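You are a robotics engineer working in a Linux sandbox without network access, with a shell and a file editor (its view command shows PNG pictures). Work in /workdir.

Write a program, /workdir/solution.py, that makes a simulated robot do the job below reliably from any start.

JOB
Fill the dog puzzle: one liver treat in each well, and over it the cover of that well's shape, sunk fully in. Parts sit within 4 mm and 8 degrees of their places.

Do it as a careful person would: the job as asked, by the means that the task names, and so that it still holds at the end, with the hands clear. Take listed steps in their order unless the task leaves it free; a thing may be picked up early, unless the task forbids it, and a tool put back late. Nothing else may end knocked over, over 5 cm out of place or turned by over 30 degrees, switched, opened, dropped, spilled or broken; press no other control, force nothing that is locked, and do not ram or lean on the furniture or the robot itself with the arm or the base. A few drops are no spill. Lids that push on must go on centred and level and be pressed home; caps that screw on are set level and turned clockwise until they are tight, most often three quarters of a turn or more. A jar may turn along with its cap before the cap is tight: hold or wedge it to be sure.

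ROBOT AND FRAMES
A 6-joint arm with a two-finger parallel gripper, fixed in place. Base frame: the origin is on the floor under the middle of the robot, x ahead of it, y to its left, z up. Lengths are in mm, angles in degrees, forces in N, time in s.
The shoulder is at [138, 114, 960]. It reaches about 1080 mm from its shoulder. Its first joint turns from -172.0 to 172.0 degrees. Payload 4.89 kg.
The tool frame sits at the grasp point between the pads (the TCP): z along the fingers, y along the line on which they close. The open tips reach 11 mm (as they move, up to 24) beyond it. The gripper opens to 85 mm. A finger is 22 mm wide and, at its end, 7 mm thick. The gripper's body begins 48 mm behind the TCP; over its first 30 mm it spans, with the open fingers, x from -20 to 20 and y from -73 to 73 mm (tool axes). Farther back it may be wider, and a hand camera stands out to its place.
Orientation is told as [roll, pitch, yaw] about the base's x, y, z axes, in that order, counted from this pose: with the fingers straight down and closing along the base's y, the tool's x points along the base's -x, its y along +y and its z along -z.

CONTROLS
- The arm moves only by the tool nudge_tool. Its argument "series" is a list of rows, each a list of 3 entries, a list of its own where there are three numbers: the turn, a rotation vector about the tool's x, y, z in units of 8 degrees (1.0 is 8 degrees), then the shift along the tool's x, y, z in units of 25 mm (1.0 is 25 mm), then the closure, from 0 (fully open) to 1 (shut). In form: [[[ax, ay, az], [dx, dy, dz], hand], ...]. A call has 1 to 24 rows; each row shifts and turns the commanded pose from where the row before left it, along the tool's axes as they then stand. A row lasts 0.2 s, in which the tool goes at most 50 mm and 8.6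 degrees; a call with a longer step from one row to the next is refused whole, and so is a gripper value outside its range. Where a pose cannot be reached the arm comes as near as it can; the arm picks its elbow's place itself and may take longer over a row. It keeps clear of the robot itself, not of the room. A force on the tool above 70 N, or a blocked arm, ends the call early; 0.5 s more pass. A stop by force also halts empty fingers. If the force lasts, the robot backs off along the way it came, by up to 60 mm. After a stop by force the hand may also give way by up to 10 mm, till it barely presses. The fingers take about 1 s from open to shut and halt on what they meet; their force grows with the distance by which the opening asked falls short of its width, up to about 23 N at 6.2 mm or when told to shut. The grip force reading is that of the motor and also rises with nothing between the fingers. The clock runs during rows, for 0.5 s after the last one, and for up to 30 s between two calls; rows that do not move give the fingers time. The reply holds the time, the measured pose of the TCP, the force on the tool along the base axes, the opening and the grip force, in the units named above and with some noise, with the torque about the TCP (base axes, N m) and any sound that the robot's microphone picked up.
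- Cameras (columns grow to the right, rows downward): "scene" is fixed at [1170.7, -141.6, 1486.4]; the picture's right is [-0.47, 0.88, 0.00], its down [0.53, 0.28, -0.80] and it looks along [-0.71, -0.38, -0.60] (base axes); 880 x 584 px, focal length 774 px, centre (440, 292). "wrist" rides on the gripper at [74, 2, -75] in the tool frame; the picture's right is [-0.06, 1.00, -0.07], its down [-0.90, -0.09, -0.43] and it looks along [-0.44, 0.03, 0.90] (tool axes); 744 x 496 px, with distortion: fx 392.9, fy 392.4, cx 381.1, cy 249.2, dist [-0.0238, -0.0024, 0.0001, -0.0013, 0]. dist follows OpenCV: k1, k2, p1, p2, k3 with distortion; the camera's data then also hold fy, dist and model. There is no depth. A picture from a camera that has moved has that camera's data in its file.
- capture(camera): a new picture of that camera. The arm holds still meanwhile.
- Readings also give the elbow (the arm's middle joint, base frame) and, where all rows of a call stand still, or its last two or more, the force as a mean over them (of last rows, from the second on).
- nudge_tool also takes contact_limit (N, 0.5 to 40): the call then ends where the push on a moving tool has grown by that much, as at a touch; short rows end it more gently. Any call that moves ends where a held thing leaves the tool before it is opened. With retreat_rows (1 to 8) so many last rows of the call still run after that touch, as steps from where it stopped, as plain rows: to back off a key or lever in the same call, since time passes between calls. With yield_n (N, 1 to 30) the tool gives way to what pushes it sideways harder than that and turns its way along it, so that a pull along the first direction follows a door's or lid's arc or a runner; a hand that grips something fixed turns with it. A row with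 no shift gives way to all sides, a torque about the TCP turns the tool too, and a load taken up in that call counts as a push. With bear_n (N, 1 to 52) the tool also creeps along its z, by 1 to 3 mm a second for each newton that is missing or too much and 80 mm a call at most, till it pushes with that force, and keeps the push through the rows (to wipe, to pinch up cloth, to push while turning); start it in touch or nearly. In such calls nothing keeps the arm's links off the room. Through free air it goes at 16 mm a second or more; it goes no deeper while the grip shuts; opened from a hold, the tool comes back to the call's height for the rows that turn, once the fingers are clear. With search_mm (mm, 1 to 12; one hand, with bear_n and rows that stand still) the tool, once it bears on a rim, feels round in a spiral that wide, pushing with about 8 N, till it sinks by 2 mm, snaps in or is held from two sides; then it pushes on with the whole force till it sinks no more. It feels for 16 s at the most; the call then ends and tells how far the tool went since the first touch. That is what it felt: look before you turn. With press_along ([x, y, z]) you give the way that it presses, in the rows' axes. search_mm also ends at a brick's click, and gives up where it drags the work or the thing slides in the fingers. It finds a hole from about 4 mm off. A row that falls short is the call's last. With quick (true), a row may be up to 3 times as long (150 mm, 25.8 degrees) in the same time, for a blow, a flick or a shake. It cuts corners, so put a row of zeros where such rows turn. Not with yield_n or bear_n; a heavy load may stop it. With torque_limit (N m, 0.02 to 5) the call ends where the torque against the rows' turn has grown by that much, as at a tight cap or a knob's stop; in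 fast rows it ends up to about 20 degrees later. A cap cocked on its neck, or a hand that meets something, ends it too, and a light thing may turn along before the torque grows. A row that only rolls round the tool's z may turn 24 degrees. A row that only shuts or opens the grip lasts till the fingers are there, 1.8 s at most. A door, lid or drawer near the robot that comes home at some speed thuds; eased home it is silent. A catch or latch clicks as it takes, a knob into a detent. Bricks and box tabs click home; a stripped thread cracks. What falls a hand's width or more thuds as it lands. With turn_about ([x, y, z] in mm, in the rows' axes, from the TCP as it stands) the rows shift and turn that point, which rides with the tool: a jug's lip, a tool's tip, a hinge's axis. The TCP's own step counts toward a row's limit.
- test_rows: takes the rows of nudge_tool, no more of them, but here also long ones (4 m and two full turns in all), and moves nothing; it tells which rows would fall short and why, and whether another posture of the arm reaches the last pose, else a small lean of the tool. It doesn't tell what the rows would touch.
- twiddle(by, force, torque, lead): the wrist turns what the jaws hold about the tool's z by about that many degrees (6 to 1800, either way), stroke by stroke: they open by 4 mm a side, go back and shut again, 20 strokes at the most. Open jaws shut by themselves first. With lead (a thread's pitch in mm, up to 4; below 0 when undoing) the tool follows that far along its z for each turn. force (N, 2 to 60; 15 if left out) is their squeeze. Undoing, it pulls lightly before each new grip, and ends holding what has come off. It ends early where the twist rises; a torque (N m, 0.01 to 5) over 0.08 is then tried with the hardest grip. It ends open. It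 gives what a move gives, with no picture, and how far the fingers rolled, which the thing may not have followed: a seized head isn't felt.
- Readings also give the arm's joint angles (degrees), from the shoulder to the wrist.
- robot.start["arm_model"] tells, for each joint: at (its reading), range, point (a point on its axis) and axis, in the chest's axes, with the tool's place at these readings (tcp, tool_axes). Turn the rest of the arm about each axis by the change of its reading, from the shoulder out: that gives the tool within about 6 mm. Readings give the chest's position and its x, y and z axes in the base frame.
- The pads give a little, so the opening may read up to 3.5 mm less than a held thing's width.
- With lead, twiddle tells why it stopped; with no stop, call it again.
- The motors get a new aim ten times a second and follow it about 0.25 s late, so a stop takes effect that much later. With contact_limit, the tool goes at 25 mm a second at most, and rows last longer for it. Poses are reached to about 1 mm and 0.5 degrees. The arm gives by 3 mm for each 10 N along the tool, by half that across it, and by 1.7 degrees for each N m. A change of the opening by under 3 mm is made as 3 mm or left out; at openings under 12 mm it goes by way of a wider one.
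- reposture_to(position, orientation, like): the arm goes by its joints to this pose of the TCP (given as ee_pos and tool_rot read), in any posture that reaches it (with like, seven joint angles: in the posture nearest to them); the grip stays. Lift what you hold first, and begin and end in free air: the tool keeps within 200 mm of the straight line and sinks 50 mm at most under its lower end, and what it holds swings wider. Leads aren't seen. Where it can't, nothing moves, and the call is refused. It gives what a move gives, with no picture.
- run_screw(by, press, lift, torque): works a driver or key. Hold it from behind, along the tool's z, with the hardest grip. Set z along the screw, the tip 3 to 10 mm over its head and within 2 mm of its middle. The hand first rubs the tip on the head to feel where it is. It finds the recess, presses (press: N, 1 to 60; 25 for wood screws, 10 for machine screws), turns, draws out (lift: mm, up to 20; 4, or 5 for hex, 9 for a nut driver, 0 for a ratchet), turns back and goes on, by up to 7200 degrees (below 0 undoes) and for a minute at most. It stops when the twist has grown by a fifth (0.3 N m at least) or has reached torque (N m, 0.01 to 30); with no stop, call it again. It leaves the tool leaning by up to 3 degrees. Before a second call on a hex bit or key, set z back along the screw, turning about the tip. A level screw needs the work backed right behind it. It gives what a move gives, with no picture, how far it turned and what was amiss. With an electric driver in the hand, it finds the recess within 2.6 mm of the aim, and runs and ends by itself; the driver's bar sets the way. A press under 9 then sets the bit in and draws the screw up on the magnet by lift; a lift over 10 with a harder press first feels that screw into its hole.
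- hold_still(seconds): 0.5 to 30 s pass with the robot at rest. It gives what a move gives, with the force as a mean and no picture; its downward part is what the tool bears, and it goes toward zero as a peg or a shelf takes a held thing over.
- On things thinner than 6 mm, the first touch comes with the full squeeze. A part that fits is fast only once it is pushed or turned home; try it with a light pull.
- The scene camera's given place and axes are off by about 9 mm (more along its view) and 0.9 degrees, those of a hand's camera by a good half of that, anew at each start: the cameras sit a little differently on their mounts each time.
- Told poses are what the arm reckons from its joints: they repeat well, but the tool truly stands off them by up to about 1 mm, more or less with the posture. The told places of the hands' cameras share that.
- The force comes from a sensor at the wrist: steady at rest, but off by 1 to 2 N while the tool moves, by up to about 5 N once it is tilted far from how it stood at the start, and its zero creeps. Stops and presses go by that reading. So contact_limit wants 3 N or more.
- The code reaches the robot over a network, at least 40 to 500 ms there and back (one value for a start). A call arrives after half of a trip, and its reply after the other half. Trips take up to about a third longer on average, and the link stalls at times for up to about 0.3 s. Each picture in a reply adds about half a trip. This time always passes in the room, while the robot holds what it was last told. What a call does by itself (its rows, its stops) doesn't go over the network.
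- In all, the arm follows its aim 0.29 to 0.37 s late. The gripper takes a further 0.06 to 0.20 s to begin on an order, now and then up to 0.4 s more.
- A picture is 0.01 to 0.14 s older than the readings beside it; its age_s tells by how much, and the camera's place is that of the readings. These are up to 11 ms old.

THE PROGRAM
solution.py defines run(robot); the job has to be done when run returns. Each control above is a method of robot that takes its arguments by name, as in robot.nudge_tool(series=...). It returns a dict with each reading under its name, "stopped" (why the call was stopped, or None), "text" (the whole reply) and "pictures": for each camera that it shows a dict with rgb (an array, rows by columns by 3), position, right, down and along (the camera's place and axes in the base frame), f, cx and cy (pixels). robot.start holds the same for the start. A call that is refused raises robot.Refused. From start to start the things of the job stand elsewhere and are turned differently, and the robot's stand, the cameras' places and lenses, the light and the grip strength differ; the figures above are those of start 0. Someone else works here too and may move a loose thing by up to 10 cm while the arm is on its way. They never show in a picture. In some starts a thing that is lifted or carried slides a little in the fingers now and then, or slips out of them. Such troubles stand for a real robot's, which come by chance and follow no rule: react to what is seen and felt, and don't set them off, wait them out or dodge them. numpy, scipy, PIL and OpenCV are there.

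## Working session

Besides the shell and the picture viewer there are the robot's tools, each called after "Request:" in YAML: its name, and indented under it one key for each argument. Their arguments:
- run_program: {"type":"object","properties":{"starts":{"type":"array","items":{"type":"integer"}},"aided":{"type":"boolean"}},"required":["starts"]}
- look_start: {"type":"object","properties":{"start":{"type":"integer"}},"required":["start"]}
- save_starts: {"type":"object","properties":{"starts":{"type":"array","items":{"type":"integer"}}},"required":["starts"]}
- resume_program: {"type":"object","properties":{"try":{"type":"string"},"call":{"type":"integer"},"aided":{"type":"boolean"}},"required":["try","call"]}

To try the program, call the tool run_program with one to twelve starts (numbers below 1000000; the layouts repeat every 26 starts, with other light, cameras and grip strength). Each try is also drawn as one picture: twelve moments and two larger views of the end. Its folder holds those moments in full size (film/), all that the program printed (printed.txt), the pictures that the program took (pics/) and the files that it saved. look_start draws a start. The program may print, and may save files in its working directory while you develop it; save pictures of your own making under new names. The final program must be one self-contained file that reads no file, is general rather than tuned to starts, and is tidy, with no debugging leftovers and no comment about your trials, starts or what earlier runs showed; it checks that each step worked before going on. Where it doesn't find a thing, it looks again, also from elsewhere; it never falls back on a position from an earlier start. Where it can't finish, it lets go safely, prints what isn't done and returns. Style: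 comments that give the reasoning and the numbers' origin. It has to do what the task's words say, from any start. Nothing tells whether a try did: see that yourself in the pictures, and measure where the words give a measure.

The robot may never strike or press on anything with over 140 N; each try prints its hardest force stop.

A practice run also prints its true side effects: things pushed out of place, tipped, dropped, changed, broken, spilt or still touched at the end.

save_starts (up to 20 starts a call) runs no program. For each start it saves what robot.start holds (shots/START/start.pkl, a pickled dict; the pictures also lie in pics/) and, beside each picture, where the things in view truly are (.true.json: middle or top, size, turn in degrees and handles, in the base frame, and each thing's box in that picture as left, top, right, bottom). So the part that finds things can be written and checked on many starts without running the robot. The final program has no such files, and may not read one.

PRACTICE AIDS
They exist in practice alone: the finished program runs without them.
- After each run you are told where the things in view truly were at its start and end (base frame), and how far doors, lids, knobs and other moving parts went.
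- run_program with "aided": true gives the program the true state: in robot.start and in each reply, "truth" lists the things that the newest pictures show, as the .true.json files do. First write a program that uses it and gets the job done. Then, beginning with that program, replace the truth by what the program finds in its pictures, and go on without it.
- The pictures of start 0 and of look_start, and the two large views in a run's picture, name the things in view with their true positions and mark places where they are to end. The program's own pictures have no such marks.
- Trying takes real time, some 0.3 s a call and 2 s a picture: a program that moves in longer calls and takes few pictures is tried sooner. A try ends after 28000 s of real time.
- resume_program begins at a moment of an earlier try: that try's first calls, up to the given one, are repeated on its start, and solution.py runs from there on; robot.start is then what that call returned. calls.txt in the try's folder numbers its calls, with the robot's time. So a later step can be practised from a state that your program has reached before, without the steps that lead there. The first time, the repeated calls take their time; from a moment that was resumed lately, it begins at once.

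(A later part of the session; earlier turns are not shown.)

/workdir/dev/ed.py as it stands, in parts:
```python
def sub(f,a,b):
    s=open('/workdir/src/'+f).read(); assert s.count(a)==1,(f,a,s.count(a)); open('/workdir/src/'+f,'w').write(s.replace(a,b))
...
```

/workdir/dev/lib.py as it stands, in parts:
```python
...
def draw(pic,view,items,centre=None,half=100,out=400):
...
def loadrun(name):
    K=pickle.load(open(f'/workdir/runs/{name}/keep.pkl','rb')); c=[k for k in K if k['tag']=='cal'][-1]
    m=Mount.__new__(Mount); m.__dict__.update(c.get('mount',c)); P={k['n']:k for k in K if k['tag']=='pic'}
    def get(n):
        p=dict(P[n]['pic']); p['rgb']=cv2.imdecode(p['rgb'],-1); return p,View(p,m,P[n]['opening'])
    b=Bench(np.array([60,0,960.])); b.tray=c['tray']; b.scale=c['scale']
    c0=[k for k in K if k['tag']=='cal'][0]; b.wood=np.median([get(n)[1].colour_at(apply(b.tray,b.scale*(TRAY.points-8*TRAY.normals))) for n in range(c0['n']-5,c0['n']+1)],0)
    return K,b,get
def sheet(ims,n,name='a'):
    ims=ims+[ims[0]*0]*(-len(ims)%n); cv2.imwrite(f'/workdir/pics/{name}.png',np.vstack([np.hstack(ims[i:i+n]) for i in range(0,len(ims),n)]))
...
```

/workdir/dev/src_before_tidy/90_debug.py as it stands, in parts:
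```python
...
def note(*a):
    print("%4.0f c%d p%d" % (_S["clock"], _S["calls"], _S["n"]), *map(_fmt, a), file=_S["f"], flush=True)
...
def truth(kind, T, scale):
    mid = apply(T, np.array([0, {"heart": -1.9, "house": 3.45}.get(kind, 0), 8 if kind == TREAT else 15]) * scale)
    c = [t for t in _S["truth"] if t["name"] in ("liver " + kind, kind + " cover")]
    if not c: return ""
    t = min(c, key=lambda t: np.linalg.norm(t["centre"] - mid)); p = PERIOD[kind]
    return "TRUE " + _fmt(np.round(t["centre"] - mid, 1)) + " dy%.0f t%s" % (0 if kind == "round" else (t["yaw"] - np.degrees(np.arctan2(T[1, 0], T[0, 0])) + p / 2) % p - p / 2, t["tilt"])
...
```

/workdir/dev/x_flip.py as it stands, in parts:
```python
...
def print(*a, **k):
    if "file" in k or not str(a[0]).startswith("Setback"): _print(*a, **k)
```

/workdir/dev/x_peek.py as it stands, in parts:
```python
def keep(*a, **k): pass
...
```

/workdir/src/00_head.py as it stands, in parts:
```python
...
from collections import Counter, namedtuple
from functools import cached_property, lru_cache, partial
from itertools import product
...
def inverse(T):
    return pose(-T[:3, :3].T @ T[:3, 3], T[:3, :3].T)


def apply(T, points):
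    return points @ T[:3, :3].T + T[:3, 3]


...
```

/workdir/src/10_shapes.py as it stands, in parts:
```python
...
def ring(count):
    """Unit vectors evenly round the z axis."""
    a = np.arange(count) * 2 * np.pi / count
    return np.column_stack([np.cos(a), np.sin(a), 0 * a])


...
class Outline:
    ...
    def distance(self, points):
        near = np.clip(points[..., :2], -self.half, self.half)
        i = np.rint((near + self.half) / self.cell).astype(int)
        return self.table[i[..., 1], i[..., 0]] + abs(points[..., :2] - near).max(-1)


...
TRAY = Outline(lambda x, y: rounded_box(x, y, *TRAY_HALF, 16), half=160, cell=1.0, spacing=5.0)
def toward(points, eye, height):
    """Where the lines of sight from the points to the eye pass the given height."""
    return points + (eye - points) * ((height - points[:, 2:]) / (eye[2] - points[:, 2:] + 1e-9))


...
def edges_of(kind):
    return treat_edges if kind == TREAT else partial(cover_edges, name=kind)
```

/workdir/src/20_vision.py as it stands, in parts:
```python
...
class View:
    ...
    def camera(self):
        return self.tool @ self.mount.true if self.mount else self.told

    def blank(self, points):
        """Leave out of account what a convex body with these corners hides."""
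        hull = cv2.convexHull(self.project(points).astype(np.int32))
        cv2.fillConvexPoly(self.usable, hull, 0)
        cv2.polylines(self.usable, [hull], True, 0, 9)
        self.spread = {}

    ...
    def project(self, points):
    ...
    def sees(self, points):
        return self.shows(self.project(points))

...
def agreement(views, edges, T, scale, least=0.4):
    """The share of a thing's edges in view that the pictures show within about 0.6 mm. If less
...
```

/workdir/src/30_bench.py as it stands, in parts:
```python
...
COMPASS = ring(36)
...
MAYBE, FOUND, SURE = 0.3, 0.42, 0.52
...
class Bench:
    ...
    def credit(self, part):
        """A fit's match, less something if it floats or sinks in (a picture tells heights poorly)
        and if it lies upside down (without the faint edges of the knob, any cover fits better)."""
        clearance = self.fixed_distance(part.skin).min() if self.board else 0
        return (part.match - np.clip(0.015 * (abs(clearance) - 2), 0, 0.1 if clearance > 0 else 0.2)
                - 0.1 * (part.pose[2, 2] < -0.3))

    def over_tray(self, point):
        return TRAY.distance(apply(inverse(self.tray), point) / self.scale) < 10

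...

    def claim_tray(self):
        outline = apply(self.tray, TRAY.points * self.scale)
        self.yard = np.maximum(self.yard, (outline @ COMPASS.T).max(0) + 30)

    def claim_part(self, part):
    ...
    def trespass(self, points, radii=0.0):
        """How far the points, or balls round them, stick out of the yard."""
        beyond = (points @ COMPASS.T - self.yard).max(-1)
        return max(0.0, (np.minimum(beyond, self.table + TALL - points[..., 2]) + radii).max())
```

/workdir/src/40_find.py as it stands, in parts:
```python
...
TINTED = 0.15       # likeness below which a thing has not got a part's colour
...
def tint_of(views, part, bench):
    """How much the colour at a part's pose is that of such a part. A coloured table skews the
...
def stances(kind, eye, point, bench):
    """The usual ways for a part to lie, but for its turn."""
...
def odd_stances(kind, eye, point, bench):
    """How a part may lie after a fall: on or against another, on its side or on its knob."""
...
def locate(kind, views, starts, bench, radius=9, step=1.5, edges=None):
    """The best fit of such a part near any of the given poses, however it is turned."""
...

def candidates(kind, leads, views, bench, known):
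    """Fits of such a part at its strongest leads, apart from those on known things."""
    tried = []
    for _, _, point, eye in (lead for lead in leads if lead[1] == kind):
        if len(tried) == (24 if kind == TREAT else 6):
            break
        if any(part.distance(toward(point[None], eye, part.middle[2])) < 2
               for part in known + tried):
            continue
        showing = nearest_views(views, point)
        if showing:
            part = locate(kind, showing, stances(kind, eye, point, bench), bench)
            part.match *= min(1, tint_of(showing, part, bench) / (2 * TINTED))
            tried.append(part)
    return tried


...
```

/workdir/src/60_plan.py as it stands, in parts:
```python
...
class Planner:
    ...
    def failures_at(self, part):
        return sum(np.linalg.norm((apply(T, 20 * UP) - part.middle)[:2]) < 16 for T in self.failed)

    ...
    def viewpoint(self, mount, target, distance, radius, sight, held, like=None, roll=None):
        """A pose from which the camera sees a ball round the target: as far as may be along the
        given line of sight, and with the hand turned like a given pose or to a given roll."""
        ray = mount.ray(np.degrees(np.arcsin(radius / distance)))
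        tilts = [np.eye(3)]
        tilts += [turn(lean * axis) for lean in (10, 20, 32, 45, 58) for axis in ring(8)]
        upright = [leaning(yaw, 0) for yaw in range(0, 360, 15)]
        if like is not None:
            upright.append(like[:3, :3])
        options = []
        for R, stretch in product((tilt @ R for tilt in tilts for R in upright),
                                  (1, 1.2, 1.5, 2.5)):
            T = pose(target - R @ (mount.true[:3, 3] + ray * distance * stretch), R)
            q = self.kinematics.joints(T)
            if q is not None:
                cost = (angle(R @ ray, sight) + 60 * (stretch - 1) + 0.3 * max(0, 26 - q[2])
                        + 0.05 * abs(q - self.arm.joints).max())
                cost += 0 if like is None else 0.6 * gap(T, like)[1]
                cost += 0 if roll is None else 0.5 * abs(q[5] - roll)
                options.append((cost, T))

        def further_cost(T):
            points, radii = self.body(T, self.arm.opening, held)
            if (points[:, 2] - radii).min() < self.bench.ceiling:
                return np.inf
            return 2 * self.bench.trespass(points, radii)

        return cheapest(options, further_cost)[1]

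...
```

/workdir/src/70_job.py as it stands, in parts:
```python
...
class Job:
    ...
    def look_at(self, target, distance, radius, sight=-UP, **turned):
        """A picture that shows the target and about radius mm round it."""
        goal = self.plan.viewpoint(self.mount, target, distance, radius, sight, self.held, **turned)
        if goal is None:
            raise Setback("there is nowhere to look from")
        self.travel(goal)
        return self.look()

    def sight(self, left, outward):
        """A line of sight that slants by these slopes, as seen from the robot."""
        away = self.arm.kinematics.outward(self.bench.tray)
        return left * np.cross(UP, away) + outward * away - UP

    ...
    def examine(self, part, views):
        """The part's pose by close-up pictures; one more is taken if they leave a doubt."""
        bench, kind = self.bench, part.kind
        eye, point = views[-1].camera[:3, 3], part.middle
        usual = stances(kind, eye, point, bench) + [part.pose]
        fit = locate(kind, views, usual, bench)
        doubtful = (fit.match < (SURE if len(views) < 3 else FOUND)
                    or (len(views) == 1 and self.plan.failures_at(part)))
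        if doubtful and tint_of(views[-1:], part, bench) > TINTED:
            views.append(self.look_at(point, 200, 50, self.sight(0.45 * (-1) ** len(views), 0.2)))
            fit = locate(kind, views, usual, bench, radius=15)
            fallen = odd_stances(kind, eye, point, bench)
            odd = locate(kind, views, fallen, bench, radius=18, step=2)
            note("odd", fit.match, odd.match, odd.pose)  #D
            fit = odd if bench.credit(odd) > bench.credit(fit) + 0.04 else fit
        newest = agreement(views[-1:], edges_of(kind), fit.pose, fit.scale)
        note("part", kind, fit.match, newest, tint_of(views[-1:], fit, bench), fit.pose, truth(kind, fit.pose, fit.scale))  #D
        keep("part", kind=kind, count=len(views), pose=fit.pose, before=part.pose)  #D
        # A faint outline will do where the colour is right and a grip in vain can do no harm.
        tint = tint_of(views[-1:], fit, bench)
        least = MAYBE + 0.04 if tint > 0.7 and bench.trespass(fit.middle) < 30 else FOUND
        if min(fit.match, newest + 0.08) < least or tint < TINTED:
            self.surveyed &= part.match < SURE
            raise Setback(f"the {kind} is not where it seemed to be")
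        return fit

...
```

```bash
cd /workdir && cut -c1-170 runs/043_start13/log.txt; grep -n -A42 "^class View" src/20_vision.py | head -90; grep -n -A22 "^def agreement" src/20_vision.py
```

```text
   6 c3 p2 spot 0.84 <433.0 -711.3 810.0 y174.7 t0.0> <407.6 -709.2 1155.1 y105.3 t0.1>
  28 c13 p7 tray <437.6 -709.9 808.3 y174.8 t0.0> 1.02 [0.83 0.85 0.85 0.87 0.85 0.86] <2.5 -3.7 4.6 y0.1 t0.6>
  47 c26 p13 track 0.86 <0.0 -0.0 0.2 y0.1 t0.0> [0.51 0.15]
  47 c26 p13 survey False [<442.0 -660.1 774.7 y174.9 t0.0> [234.00 136.00]] [bon 0.74 [0.20 -0.40 -1.40] dy-0 t0] [hea 0.70 [0.70 0.20 -0.90] dy0 t0] [rou 0.68 [0.80 -0.
  82 c31 p15 odd 0.41 0.33 <416.1 -799.2 785.3 y-163.0 t68.0>
  82 c31 p15 part house 0.41 0.53 0.92 <413.5 -817.9 764.1 y97.6 t0.7> TRUE [-0.00 -0.90 -0.40] dy-1 t0
  94 c33 p16 part house 0.34 0.20 0.00 <413.5 -817.8 764.3 y97.5 t1.0> TRUE [-0.10 -1.00 -0.60] dy-0 t0
  94 c33 p16 SETBACK the house is not where it seemed to be
 108 c38 p18 odd 0.16 0.26 <14.4 -694.7 793.0 y-62.3 t26.7>
 108 c38 p18 part house 0.16 0.18 0.00 <-9.2 -709.6 772.1 y-44.4 t18.4> TRUE [413.30 -115.00 -6.50] dy141 t0
 108 c38 p18 SETBACK the house is not where it seemed to be
 108 c38 p18 END 118.06 48.98
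38:class View:
39-    """A picture with its camera. A hand picture also knows where the tool and fingers were."""
40-
41-    def __init__(self, picture, mount=None, opening=85.0):
42-        self.mount, self.told = mount, camera_pose(picture)
43-        self.focal = np.array([picture["f"], picture.get("fy", picture["f"])])
44-        self.centre = np.array([picture["cx"], picture["cy"]])
45-        self.distortion = picture.get("dist", np.zeros(5))
46-        self.size = np.array(picture["rgb"].shape[1::-1])
47-        self.usable = np.zeros(picture["rgb"].shape[:2], np.uint8)
48-        self.usable[4:-4, 4:-4] = 1
49-        if mount:
50-            self.tool = self.told @ inverse(mount.told)
51-            self.blank_fingers(opening)
52-        # Logarithms make contrast independent of the light. For edges the two colour differences
53-        # count more than brightness: they have less grain, and shadows hardly show in them.
54-        r, g, b = cv2.split(np.log(picture["rgb"].astype(np.float32) + 25))
55-        self.colour = cv2.merge([cv2.GaussianBlur((r + g + b) / 3, (0, 0), 0.9),
56-                                 cv2.GaussianBlur(1.5 * (r - g), (0, 0), 1.4),
57-                                 cv2.GaussianBlur((r + g) / 2 - b, (0, 0), 1.4)])
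58-        dx, dy = (cv2.Scharr(self.colour * np.float32([1, 1, 2]), -1, *order, scale=1 / 32)
59-                  for order in ((1, 0), (0, 1)))
60-        self.tensor = cv2.merge([(dx * dx).sum(2), (dx * dy).sum(2), (dy * dy).sum(2)])
61-        # Most of a picture is plain, so the median gradient measures the grain.
62-        self.grain = max(5 * np.median(self.tensor[::4, ::4, ::2].sum(2)), 0.012 ** 2)
63-        self.spread = {}
64-
65-    @property
66-    def camera(self):
67-        return self.tool @ self.mount.true if self.mount else self.told
68-
69-    def blank(self, points):
70-        """Leave out of account what a convex body with these corners hides."""
71-        hull = cv2.convexHull(self.project(points).astype(np.int32))
72-        cv2.fillConvexPoly(self.usable, hull, 0)
73-        cv2.polylines(self.usable, [hull], True, 0, 9)
74-        self.spread = {}
75-
76-    def blank_fingers(self, opening):
77-        inner, tip = opening / 2 - 1.5, tip_reach(opening) + 1.5
78-        pad = [(12.5, inner, tip), (12.5, inner + 11, tip), (14, inner + 20, tip - 22),
79-               (12.5, inner, tip - 42), (16, inner + 30, tip - 42)]
80-        links = [(21, inner + 4, tip - 40), (21, inner + 36, tip - 40), (21, 75, -48), (21, 0, -48)]
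169:def agreement(views, edges, T, scale, least=0.4):
170-    """The share of a thing's edges in view that the pictures show within about 0.6 mm. If less
171-    than the least share of them is in view, the rest counts as missing."""
172-    found = shown = total = 0
173-    for view in views:
174-        _, uv, normals = view.outline(edges, T, scale)
175-        width = max(1.0, 0.6 * view.focal[0] / view.range_to(T[:3, 3]))
176-        offset, clear = view.nearest_edges(uv, normals, 1.5 * width)
177-        usable = view.shows(uv)
178-        found += np.sum(usable * clear * np.exp(-0.5 * (offset / width) ** 2))
179-        shown, total = shown + usable.sum(), total + len(uv)
180-    return found / max(shown, least * total, 1)
181-
182-
183-def refine(views, edges, T, scale, slack, prior=None, reaches=(3, 2, 2, 1.3, 1.3, 0.8, 0.8)):
184-    """Fit a pose to the pictures, seeking edges within a shrinking reach (mm). slack tells how
185-    far (mm, degrees) it may stray from the prior pose, along and about the axes given with it."""
186-    prior, axes = prior or (T, np.eye(3))
187-    stiff = np.kron(np.eye(2), axes.T) / np.array(slack, float)[:, None]
188-    for reach in reaches:
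189-        away = np.r_[T[:3, 3] - prior[:3, 3], turn_of(T[:3, :3] @ prior[:3, :3].T)]
190-        pieces = [(stiff, -stiff @ away)]
191-        for view in views:
```

```bash
cd /workdir/dev && cat > t_h.py <<'E'
from lib import *
K,b,get=loadrun('043_start13'); k=[k for k in K if k['tag']=='part'][1]
ims=[];z=[]
for n in (14,15,16):
    p,v=get(n); ims.append(cv2.resize(draw(p,v,[]),(490,327),interpolation=cv2.INTER_AREA)); z.append(draw(p,v,[(edges_of('house'),k['pose'],b.scale)],k['pose'][:3,3],75,490)[60:387])
    print(fmt(v.tool),v.camera[:3,3])
sheet(ims+z,3)
E
python3 t_h.py; sed -n 80,168p ../src/20_vision.py; sed -n 191,250p ../src/20_vision.py; sed -n 100,174p ../src/10_shapes.py
```

```text
<413.2 -804.3 905.8 y75.7 t34.0> [ 433.77 -698.96  919.46]
<515.7 -787.7 863.9 y161.3 t32.0> [ 467.37 -738.33  947.14]
<419.8 -789.2 862.0 y77.8 t24.5> [ 438.91 -687.39  893.21]
        links = [(21, inner + 4, tip - 40), (21, inner + 36, tip - 40), (21, 75, -48), (21, 0, -48)]
        for side in (1, -1):
            for piece in (pad, links):
                corners = np.array([(s * x, side * y, z) for x, y, z in piece for s in (1, -1)])
                X = apply(inverse(self.mount.true), corners)
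                uv = X[:, :2] / X[:, 2:] * self.focal + self.centre
                cv2.fillConvexPoly(self.usable, cv2.convexHull(uv.astype(np.int32)), 0)

    def project(self, points):
        X = apply(inverse(self.camera), points)
        # Far outside the picture the lens polynomial would fold back into it: hence the clip.
        x, y = np.moveaxis(np.clip(X[..., :2] / np.maximum(X[..., 2:], 1e-3), -1.3, 1.3), -1, 0)
        k1, k2, p1, p2, k3 = self.distortion
        r = x * x + y * y
        radial = 1 + r * (k1 + r * (k2 + r * k3))
        return np.stack([x * radial + 2 * p1 * x * y + p2 * (r + 2 * x * x),
                         y * radial + 2 * p2 * x * y + p1 * (r + 2 * y * y)],
                        axis=-1) * self.focal + self.centre

    def shows(self, uv):
        i = np.clip(np.rint(uv), 0, self.size - 1).astype(int)
        return self.usable[i[..., 1], i[..., 0]] > 0

    def sees(self, points):
        return self.shows(self.project(points))

    def colour_at(self, points):
        """The median colour at those of the points that the picture shows."""
        uv = self.project(points)
        shown = self.shows(uv)
        return np.median(sample(self.colour, uv[None, shown | ~shown.any()])[0], axis=0)

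    def range_to(self, point):
        return np.linalg.norm(point - self.camera[:3, 3])

    def outline(self, edges, T, scale):
        """A thing's edges as points in the room, their pixels and their normals in the picture."""
        points, tangents = edges(apply(inverse(T), self.camera[:3, 3]) / scale)
        both = apply(T, np.stack([points, points + 0.1 * tangents]) * scale)
        uv, ahead = self.project(both)
        return both[0], uv, unit((ahead - uv)[:, ::-1] * [-1, 1])

    def nearest_edges(self, uv, normals, reach):
        """Offset (px) along each normal to the likeliest edge there, and its clearness (0 to 1)."""
        steps = np.arange(-np.ceil(reach) - 1, np.ceil(reach) + 2)
        lines = uv[:, None] + steps[:, None] * normals[:, None]
        xx, xy, yy = np.moveaxis(sample(self.tensor, lines), -1, 0)
        nx, ny = normals[:, :1], normals[:, 1:]
        across = np.maximum(xx * nx * nx + 2 * xy * nx * ny + yy * ny * ny, 0)
        clear = across / (across + self.grain) * (across / (xx + yy + 1e-12)) ** 4
        slope = np.sqrt(across)
        a, b, c = slope[:, :-2], slope[:, 1:-1], slope[:, 2:]
        offset = steps[1:-1] + np.clip(0.5 * (a - c) / (a - 2 * b + c - 1e-9), -0.5, 0.5)
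        clear = clear[:, 1:-1] * (b >= a) * (b > c)
        best = np.argmax(clear * b ** 0.3 * np.exp(-(offset / reach) ** 2), axis=1)
        rows = np.arange(len(uv))
        return offset[rows, best], clear[rows, best]

    def edge_maps(self, reach):
        """Per edge direction: how clearly such an edge runs within reach (px) of each pixel."""
        if reach not in self.spread:
            xx, xy, yy = cv2.split(self.tensor)
            energy = xx + yy + 1e-12
            clear = energy / (energy + 3 * self.grain) * self.usable
            disc = cv2.getStructuringElement(cv2.MORPH_ELLIPSE, (2 * reach - 1, 2 * reach - 1))
            maps = []
            for c, s, _ in ring(2 * BINS)[:BINS].tolist():
                aligned = cv2.pow((xx * c * c + 2 * xy * c * s + yy * s * s) / energy, 8)
                maps.append(cv2.GaussianBlur(cv2.dilate(clear * aligned, disc), (0, 0), reach / 2))
            self.spread[reach] = (255 * np.array(maps)).astype(np.uint8)
        return self.spread[reach]


def edge_equations(view, edges, T, scale, reach):
    """Weighted linear equations that draw a thing's edges onto those of a picture. The unknowns:
    its shift and turn (6), its growth (1), and the camera's shift and turn on its mount (6)."""
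    points, uv, normals = view.outline(edges, T, scale)
    offset, clear = view.nearest_edges(uv, normals, reach)
    camera = view.camera
    X = apply(inverse(camera), points)
    depth = np.maximum(X[:, 2:], 1)
    pull = np.column_stack([normals, -(normals * X[:, :2] / depth).sum(1)]) * view.focal[0] / depth
    world, lever = pull @ camera[:3, :3].T, points - T[:3, 3]
    rows = np.column_stack([world, np.radians(np.cross(lever, world)), (lever * world).sum(1),
                            -pull, -np.radians(np.cross(X, pull))])
    weight = np.sqrt(view.shows(uv) * clear) / (1 + (2 * offset / reach) ** 2)
    return rows * weight[:, None], offset * weight


        for view in views:
            pixels = max(2.0, reach * view.focal[0] / view.range_to(T[:3, 3]))
            rows, offset = edge_equations(view, edges, T, scale, pixels)
            pieces.append((rows[:, :6], offset))
        step = np.linalg.lstsq(*join(pieces), rcond=None)[0]
        T = pose(T[:3, 3] + step[:3], turn(step[3:]) @ T[:3, :3])
    return T


def slide(views, edges, guesses, scale, radius, keep, axes=np.eye(3)[:2], step=1.5):
    """Coarse search: slide each guessed pose over a grid, and return the best few of them."""
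    line = np.arange(-radius, radius + 0.1, step)
    shifts = np.stack(np.meshgrid(line, line), -1).reshape(-1, 2) @ axes
    middle = guesses[0][:3, 3]
    totals = np.zeros((len(guesses), len(shifts)))
    for view in views:
        maps = view.edge_maps(int(np.clip(step * view.focal[0] / view.range_to(middle), 1, 5)))
        for total, T in zip(totals, guesses):
            points, uv, normals = view.outline(edges, T, scale)
            centre = points.mean(0)
            moves = np.rint(view.project(centre + shifts) - view.project(centre)).astype(int)
            uv = np.rint(uv).astype(int)
            u = np.clip(uv[:, :1] + moves[:, 0], 0, view.size[0] - 1)
            v = np.clip(uv[:, 1:] + moves[:, 1], 0, view.size[1] - 1)
            direction = np.rint(np.arctan2(normals[:, 1:], normals[:, :1]) / np.pi * BINS)
            total += maps[direction.astype(int) % BINS, v, u].mean(0)
    order = np.argsort(-totals.max(1))[:keep]
    return [shifted(guesses[i], shifts[totals[i].argmax()]) for i in order]


def level_grid(middle, half, cell):
    """Points of a level square, as an array like a picture."""
    line = np.arange(-half, half + cell, cell)
    x, y = np.meshgrid(line, line)
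    return np.dstack([x, y, 0 * x]) + middle


def peaks(score, count, apart):
    """Indices of the highest local maxima."""
    top = (score == cv2.dilate(score, np.ones((2 * apart + 1,) * 2, np.uint8))) & (score > 0)
    return sorted(zip(*np.nonzero(top)), key=lambda i: -score[i])[:count]


def spot_tray(view, middle, half, count):
    """Rough (match, pose, scale) guesses of the tray: the picture is laid flat on the level of
    its top, and searched for a light slab with six darker wells."""
    cell = 3.0
    grid = level_grid(middle, half, cell)
    uv = view.project(grid)

    def detail(image):
        return cv2.GaussianBlur(image, (0, 0), 0.8) - cv2.GaussianBlur(image, (0, 0), 6)

    # The tanh keeps black pits, bright covers and glare from outweighing the faint well walls.
    flat = np.tanh(detail(sample(view.colour, uv)[..., 0]) / 0.1) * view.shows(uv)
    patch = level_grid(np.zeros(3), 150, cell)
    best, which, trials = np.zeros(flat.shape, np.float32), np.zeros(flat.shape, int), []
    for scale in (0.93, 1.0, 1.07):
        model = sum(-1.0 * (RIM[name].distance(patch / scale - [x, y, 0]) < 0)
                    - (PIT.distance(patch / scale - [x, y, 0]) < 0) * 0.5
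    return points + (eye - points) * ((height - points[:, 2:]) / (eye[2] - points[:, 2:] + 1e-9))


def join(pieces):
    return tuple(np.concatenate(column) for column in zip(*pieces))


# The functions below give the edges that an eye sees of a thing, as points and tangents.
# The eye and the edges are in the thing's frame. That of the tray lies in its top face; those
# of a cover and a treat lie in the middle of their undersides.
def tray_edges(eye, covered=()):
    pieces = [(TRAY.points, TRAY.tangents)]
    for name, (x, y) in WELLS.items():
        if name not in covered:
            rim, middle = RIM[name], np.array([x, y, 0])
            pit = PIT.points - RECESS * UP
            seen = rim.distance(toward(pit, eye - middle, 0)) < -1
            pieces += [(rim.points + middle, rim.tangents),
                       (pit[seen] + middle, PIT.tangents[seen])]
    return join(pieces)


def cover_edges(eye, name):
    rim, around = RIM[name], ring(24)
    foot = rim.points - PLAY * rim.normals
    near, far = (PLATE, 0) if eye[2] > PLATE / 2 else (0, PLATE)
    wall = rim.distance(toward(foot + far * UP, eye, near)) > 1 - PLAY
    points, tangents = join([(foot + near * UP, rim.tangents),
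                             (foot[wall] + far * UP, rim.tangents[wall])])
    # The knob: the far half of its shoulder, the near half of its root, its flanks, its flat top.
    shoulder = KNOB_TOP - KNOB_CHAMFER
    back = around[around @ eye < KNOB_RADIUS + 0.15 * eye[2]]
    front = around[around @ eye > KNOB_RADIUS + 0.15 * eye[2]]
    flank = KNOB_RADIUS * unit(np.cross(UP, eye))
    slant = np.hypot(eye[0], eye[1]) / np.linalg.norm(eye)
    heights = np.linspace(PLATE + 2, shoulder - 2, int(9 * slant))[:, None] * UP
    upright = np.broadcast_to(UP, heights.shape)
    knob, along = join([(KNOB_RADIUS * back + shoulder * UP, np.cross(UP, back)),
                        (KNOB_RADIUS * front + PLATE * UP, np.cross(UP, front)),
                        (heights + flank, upright), (heights - flank, upright)])
    if near == 0:
        seen = rim.distance(toward(knob, eye, 0)) > 0
        return join([(points, tangents), (knob[seen], along[seen])])
    seen = np.all([np.hypot(*toward(points, eye, h)[:, :2].T) > KNOB_RADIUS + 1
                   for h in (PLATE + 4, PLATE + 10, shoulder)], axis=0)
    top = (KNOB_RADIUS - KNOB_CHAMFER) * around[::2] + KNOB_TOP * UP
    return join([(points[seen], tangents[seen]), (knob, along), (top, np.cross(UP, around[::2]))])


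def sunk_edges(eye, name):
    """A cover in its well shows the well's rim in place of its own foot."""
    points, tangents = cover_edges(eye, name)
    return points + (points[:, 2:] == 0) * (RECESS * UP + PLAY * np.cross(tangents, UP)), tangents


def treat_edges(eye):
    """The silhouette of a rounded cube: each edge between a seen face and an unseen one."""
    core, middle = CUBE / 2 - CUBE_ROUNDING, CUBE / 2 * UP
    eye, pieces = eye - middle, []
    for k in range(3):
        along, u, v = np.roll(np.eye(3), k, axis=0)
        for a, b in ((u, v), (u, -v), (-u, v), (-u, -v)):
            da, db = eye @ a - CUBE / 2, eye @ b - CUBE / 2
            if da * db < 0:
                slant = np.hypot(da, db) / np.linalg.norm(eye)
                count = round(8 * slant)
                steps = ((np.arange(count) + 0.5) / max(count, 1) * 2 - 1)[:, None] * core
                line = middle + core * (a + b) + CUBE_ROUNDING * unit(a * abs(db) + b * abs(da))
                pieces.append((line + steps * along, np.tile(along, (count, 1))))
    return join(pieces)


def edges_of(kind):
    return treat_edges if kind == TREAT else partial(cover_edges, name=kind)
```

View /workdir/pics/a.png

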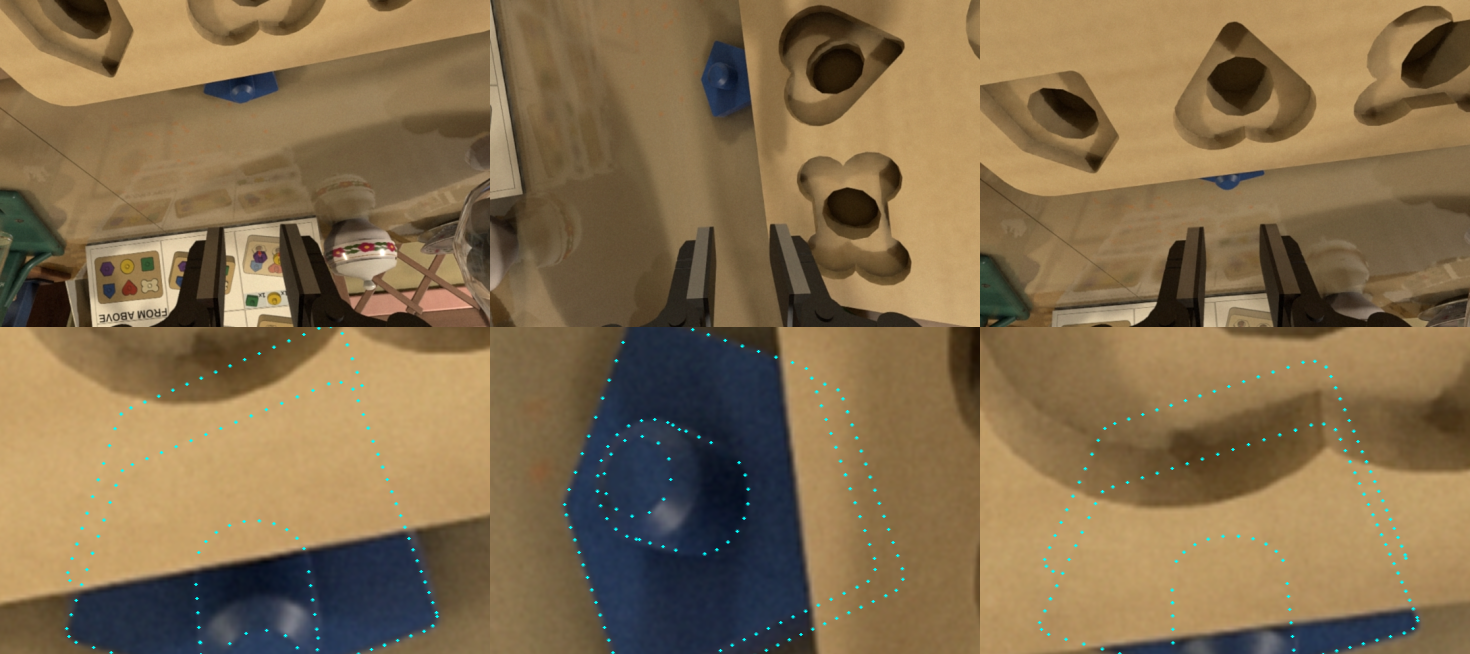

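```bash
cd /workdir && cp -r src dev/src_042 && grep -n "over_tray\|\.blank(" src/*.py dev/t_find.py dev/t_parts.py; cat dev/t_find.py dev/t_parts.py; grep " survey " runs/043_start13/log.txt | grep -o "\[hou[^]]*\][^]]*\]"; nproc
```

```text
src/30_bench.py:103:    def over_tray(self, point):
src/40_find.py:113:    if bench.over_tray(stance(eye, point, top)[:3, 3]):
src/40_find.py:125:    heights = raised + (bench.tray[2, 3] - 6 if bench.over_tray(point) else bench.board_top)
src/70_job.py:48:            view.blank(apply(view.tool, self.held.skin))
src/70_job.py:226:            bonus = (part.match > SURE) * (0.2 + 0.2 * room + 0.5 * bench.over_tray(part.middle))
from lib import *
import lib
from multiprocessing import Pool
lib.FOUND=0.2
def job(s):
    told,true,P,sc,out=pickle.load(open(f'fit{s}.pkl','rb')); m=Mount(told); m.true=true
    L=[l for l in pickle.load(open(f'/workdir/runs/005_start{s}/log.pkl','rb')) if 'wrist' in l['pictures'] and l['tag'] in 'os']
    V=[View(l['pictures']['wrist'],m) for l in L]
    b=Bench(np.array([60,0,960.])); b.tray=P; b.scale=sc
    t0=time.time(); parts=find_parts(V,b); t1=time.time(); B=find_board(V,b); t2=time.time()
    tb=[t for t in L[0]['truth'] if 'board' in t['name'] and t['size'][0]>450 and t['size'][2]<20][0]
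    txt=f'{s} {t1-t0:.1f}s {t2-t1:.1f}s board {(B[0][:2,3]-tb["centre"][:2]).round()} {wrap(yaw_of(B[0])-tb["yaw"],180):.1f} {2*B[1]-tb["size"][:2]} |'
    used=set()
    for kind,T,_ in out:
        c=[p for p in parts if p.kind==kind and gap(p.pose,T)[0]<15]
        if not c: txt+=f' MISS {kind}'; continue
        p=c[0]; used.add(id(p)); e=gap(p.pose,T)[0]; y=wrap(yaw_of(p.pose)-yaw_of(T),PERIOD[kind])
        txt+=f' {kind[:2]}{p.match:.2f}'+(f'(d{e:.0f})' if e>2 else '')+(f'(y{y:.0f})' if abs(y)>8 else '')
    txt+=' FALSE '+' '.join(f'{p.kind[:2]}{p.match:.2f}' for p in parts if id(p) not in used)
    return txt
for r in Pool(2).imap(job,range(1,13)): print(r)
from lib import *
from multiprocessing import Pool
def locate(kind,views,xy,board,scale,radius=15):
    stands=[pose([*xy,board]),pose([*xy,board-BOARD])]
    if kind!=TREAT: stands+=[pose([*xy,board-4],turn(19*a)) for a in ring(8)]
    yaws=[0] if kind=='round' else range(0,PERIOD[kind],10)
    e=edges_of(kind)
    G=slide(views,e,[S@yawed(y) for S in stands for y in yaws],scale,radius,6)
    slack=(5,5,1,.3,.3,20) if kind==TREAT else (5,5,5,10,10,20)
    F=[refine(views,e,T,scale,slack) for T in G]
    return max(((agreement(views,e,T,scale),T) for T in F),key=lambda a:a[0])
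def job(s):
    d,L,m,P,sc,t=load(s); C=[l for l in L if l['tag']=='c']; out=[]; txt=''; t0=time.time()
    for th in t[1:13]:
        ls=[l for l in C if l['thing']['centre']==th['centre']]; V=[View(l['pictures']['wrist'],m) for l in ls]
        kind=TREAT if 'liver' in th['name'] else th['name'].split()[0]
        a,T=locate(kind,V,np.array(th['centre'][:2])+[5,-4],P[2,3]-33*sc,sc)
        mid=[0,{'heart':-1.9,'house':3.45}.get(kind,0),8 if kind==TREAT else 15]
        e=apply(T,np.array(mid)*sc)-th['centre']
        txt+=f" {kind[:3]} {a:.2f} {np.linalg.norm(e):.1f}"+(f" Y{wrap(yaw_of(T)-th['yaw'],PERIOD[kind]):.0f}" if kind!='round' and abs(wrap(yaw_of(T)-th['yaw'],PERIOD[kind]))>1.5 else '')+(f" T{angle(T[:3,2],UP):.0f}/{th['tilt']}" if abs(angle(T[:3,2],UP)-th['tilt']%90)>1.5 else '')+'|'
        out.append((kind,T,[l['pictures']['wrist'] for l in ls]))
    pickle.dump((m.told,m.true,P,sc,out),open(f'fit{s}.pkl','wb'))
    return f'{s} {time.time()-t0:.0f}s'+txt
if __name__=='__main__':
    for r in Pool(2).imap(job,range(1,13)): print(r)
[hou 0.49 [0.10 -0.80 -0.70] dy0 t0]
[hou 0.24 [388.50 39.50 -5.80] dy-149 t0]
[hou 0.18 [314.90 86.20 -5.00] dy39 t0]
[hou 0.17 [421.90 -126.50 -7.50] dy65 t0]
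2
```

```bash
cd /workdir && python3 - <<'E'
exec(open('dev/ed.py').read())
sub('00_head.py',"from functools import","from copy import copy\nfrom functools import")
sub('20_vision.py','''    def blank(self, points):
        """Leave out of account what a convex body with these corners hides."""
        hull = cv2.convexHull(self.project(points).astype(np.int32))
        cv2.fillConvexPoly(self.usable, hull, 0)
        cv2.polylines(self.usable, [hull], True, 0, 9)
        self.spread = {}
''','''    def without(self, points):
        """The same view, less what a convex body with these corners hides."""
        view, hull = copy(self), cv2.convexHull(self.project(points).astype(np.int32))
        view.usable, view.spread = self.usable.copy(), {}
        cv2.fillConvexPoly(view.usable, hull, 0)
        cv2.polylines(view.usable, [hull], True, 0, 9)
        return view
''')
sub('70_job.py',"            view.blank(apply(view.tool, self.held.skin))\n","            view = view.without(apply(view.tool, self.held.skin))\n")
sub('30_bench.py','''    def over_tray(self, point):
        return TRAY.distance(apply(inverse(self.tray), point) / self.scale) < 10
''','''    def over_tray(self, points, margin=10):
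        return TRAY.distance(apply(inverse(self.tray), points) / self.scale) < margin
''')
sub('30_bench.py','''    def claim_tray(self):
        outline = apply(self.tray, TRAY.points * self.scale)
        self.yard = np.maximum(self.yard, (outline @ COMPASS.T).max(0) + 30)
''','''    def claim_tray(self):
        self.yard = np.maximum(self.yard, (self.tray_top @ COMPASS.T).max(0) + 30)
''')
sub('30_bench.py','''    @property
    def board_top(self):''','''    @property
    def tray_top(self):
        """Points round the tray's top face."""
        return apply(self.tray, TRAY.points * self.scale)

    @property
    def board_top(self):''')
sub('40_find.py','''def candidates(kind, leads''','''def telling_views(views, part, bench):
    """The views that show a fair share of the part. Of one that lies beside the tray, the tray
    may hide much; that piece must not count as missing, nor the wood as its colour."""
    if not bench.over_tray(part.middle, margin=3):
        views = [view.without(bench.tray_top) for view in views]
    return [view for view in views if view.sees(part.skin).mean() > 0.3] or views


def candidates(kind, leads''')
sub('40_find.py','''            part.match *= min(1, tint_of(showing, part, bench) / (2 * TINTED))
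''','''            showing = telling_views(showing, part, bench)
            part.match = (agreement(showing, edges_of(kind), part.pose, part.scale)
                          * min(1, tint_of(showing, part, bench) / (2 * TINTED)))
''')
s=open('src/70_job.py').read()
a=s.index("        eye, point = views[-1].camera"); b=s.index("        least = MAYBE + 0.04")
s=s[:a]+'''        shown = telling_views(views, part, bench)
        eye, point = shown[-1].camera[:3, 3], part.middle
        usual = stances(kind, eye, point, bench) + [part.pose]
        fit = locate(kind, shown, usual, bench)
        doubtful = (fit.match < (SURE if len(views) < 3 else FOUND)
                    or (len(shown) == 1 and (len(views) > 1 or self.plan.failures_at(part))))
        if doubtful and tint_of(shown[-1:], part, bench) > TINTED:
            views.append(self.look_at(point, 200, 50, self.sight(0.45 * (-1) ** len(views), 0.2)))
            shown = telling_views(views, part, bench)
            fit = locate(kind, shown, usual, bench, radius=15)
            fallen = odd_stances(kind, eye, point, bench)
            odd = locate(kind, shown, fallen, bench, radius=18, step=2)
            note("odd", fit.match, odd.match, odd.pose)  #D
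            fit = odd if bench.credit(odd) > bench.credit(fit) + 0.04 else fit
        newest = agreement(shown[-1:], edges_of(kind), fit.pose, fit.scale)
        note("part", kind, fit.match, newest, tint_of(shown[-1:], fit, bench), fit.pose, truth(kind, fit.pose, fit.scale), len(shown), len(views))  #D
        keep("part", kind=kind, count=len(views), pose=fit.pose, before=part.pose)  #D
        # A faint outline will do where the colour is right and a grip in vain can do no harm.
        tint = tint_of(shown[-1:], fit, bench)
'''+s[b:]
open('src/70_job.py','w').write(s)
sub('60_plan.py','''        """A pose from which the camera sees a ball round the target: as far as may be along the
        given line of sight, and with the hand turned like a given pose or to a given roll."""''','''        """A pose from which the camera sees a ball round the target, past the tray: as far as may
        be along the given line of sight, with the hand turned like a given pose or to a roll."""''')
sub('60_plan.py','''            return 2 * self.bench.trespass(points, radii)
''','''            rays = toward(target + 15 * ring(12), (T @ mount.true)[:3, 3], self.bench.tray[2, 3])
            hidden = beside * self.bench.over_tray(rays, margin=2).mean()
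            return 2 * self.bench.trespass(points, radii) + 100 * hidden
''')
sub('60_plan.py','''        options = []
        for R, stretch in product(''','''        options, beside = [], not self.bench.over_tray(target, margin=3)
        for R, stretch in product(''')
E
grep -n "len(views) > 6" src/70_job.py; grep -n -A22 "^class Outline" src/10_shapes.py; sed -n 1,30p dev/t_tables.py; ls dev/t_*.py | xargs grep -l "find_parts"
```

```text
251:            if grip is None or len(views) > 6:
63:class Outline:
64-    """A flat shape: a table of its signed distance, and points along its rim."""
65-
66-    def __init__(self, distance, half=48.0, cell=0.25, spacing=2.0):
67-        self.half, self.cell = half, cell
68-        axis = np.arange(-half, half + cell, cell)
69-        self.table = distance(*np.meshgrid(axis, axis))
70-        contours = cv2.findContours((self.table < 0).astype(np.uint8), cv2.RETR_EXTERNAL,
71-                                    cv2.CHAIN_APPROX_NONE)[0]
72-        x, y = axis[contours[0][::round(spacing / cell), 0]].T
73-        self.normals = unit(np.column_stack([distance(x + 0.01, y) - distance(x - 0.01, y),
74-                                             distance(x, y + 0.01) - distance(x, y - 0.01), 0 * x]))
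75-        self.points = np.column_stack([x, y, 0 * x]) - self.normals * distance(x, y)[:, None]
76-        self.tangents = np.cross(UP, self.normals)
77-
78-    def distance(self, points):
79-        near = np.clip(points[..., :2], -self.half, self.half)
80-        i = np.rint((near + self.half) / self.cell).astype(int)
81-        return self.table[i[..., 1], i[..., 0]] + abs(points[..., :2] - near).max(-1)
82-
83-
84-RIM = {
85-    "house": Outline(lambda x, y: polygon(x, y, [(-18.5, -18.5), (18.5, -18.5), (18.5, 7.9),
import cv2,glob,numpy as np,sys
ims=[]
for s in map(int,sys.argv[1:]):
    im=cv2.imread(f'/workdir/shots/{s}/pics/000_scene.png')[120:480,170:710]; im=cv2.resize(im,(270,180),interpolation=cv2.INTER_AREA); cv2.putText(im,f'{s} L{s%26}',(4,14),0,.5,(0,255,255),2); ims.append(im)
n=6; ims+=[ims[0]*0]*(-len(ims)%n); cv2.imwrite('/workdir/pics/a.png',np.vstack([np.hstack(ims[i:i+n]) for i in range(0,len(ims),n)]))
dev/t_all.py
dev/t_false.py
dev/t_find.py
dev/t_odd.py
dev/t_sig.py
dev/t_sig3.py
```

```bash
cd /workdir && ls && wc -l src/*.py && cat build.sh && cat dev/x_house.py
```

```text
build.sh
dev
motion0.py
pics
runs
shots
solution.py
src
start0
   59 src/00_head.py
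  174 src/10_shapes.py
  297 src/20_vision.py
  152 src/30_bench.py
  253 src/40_find.py
  196 src/50_arm.py
  279 src/60_plan.py
  488 src/70_job.py
   36 src/90_debug.py
 1934 total
#!/bin/sh
# build.sh dev|final
cd /workdir
if [ "$1" = final ]; then cat src/[0-8]*.py | grep -v '#D$' > solution.py; else cat src/[0-9]*.py $2 > solution.py; fi
python3 -c "exec(open('solution.py').read())" && wc -l solution.py

def _run(robot):
    job = Job(robot); job.find_tray(); job.survey(False)
    job.bench.loose = [p for p in job.bench.loose if p.kind != TREAT]
    for k in range(2):
        try:
            job.recover(); job.pick(job.choose('house'), 'house'); job.park(); break
        except Setback as e: note('SETBACK', str(e))
```

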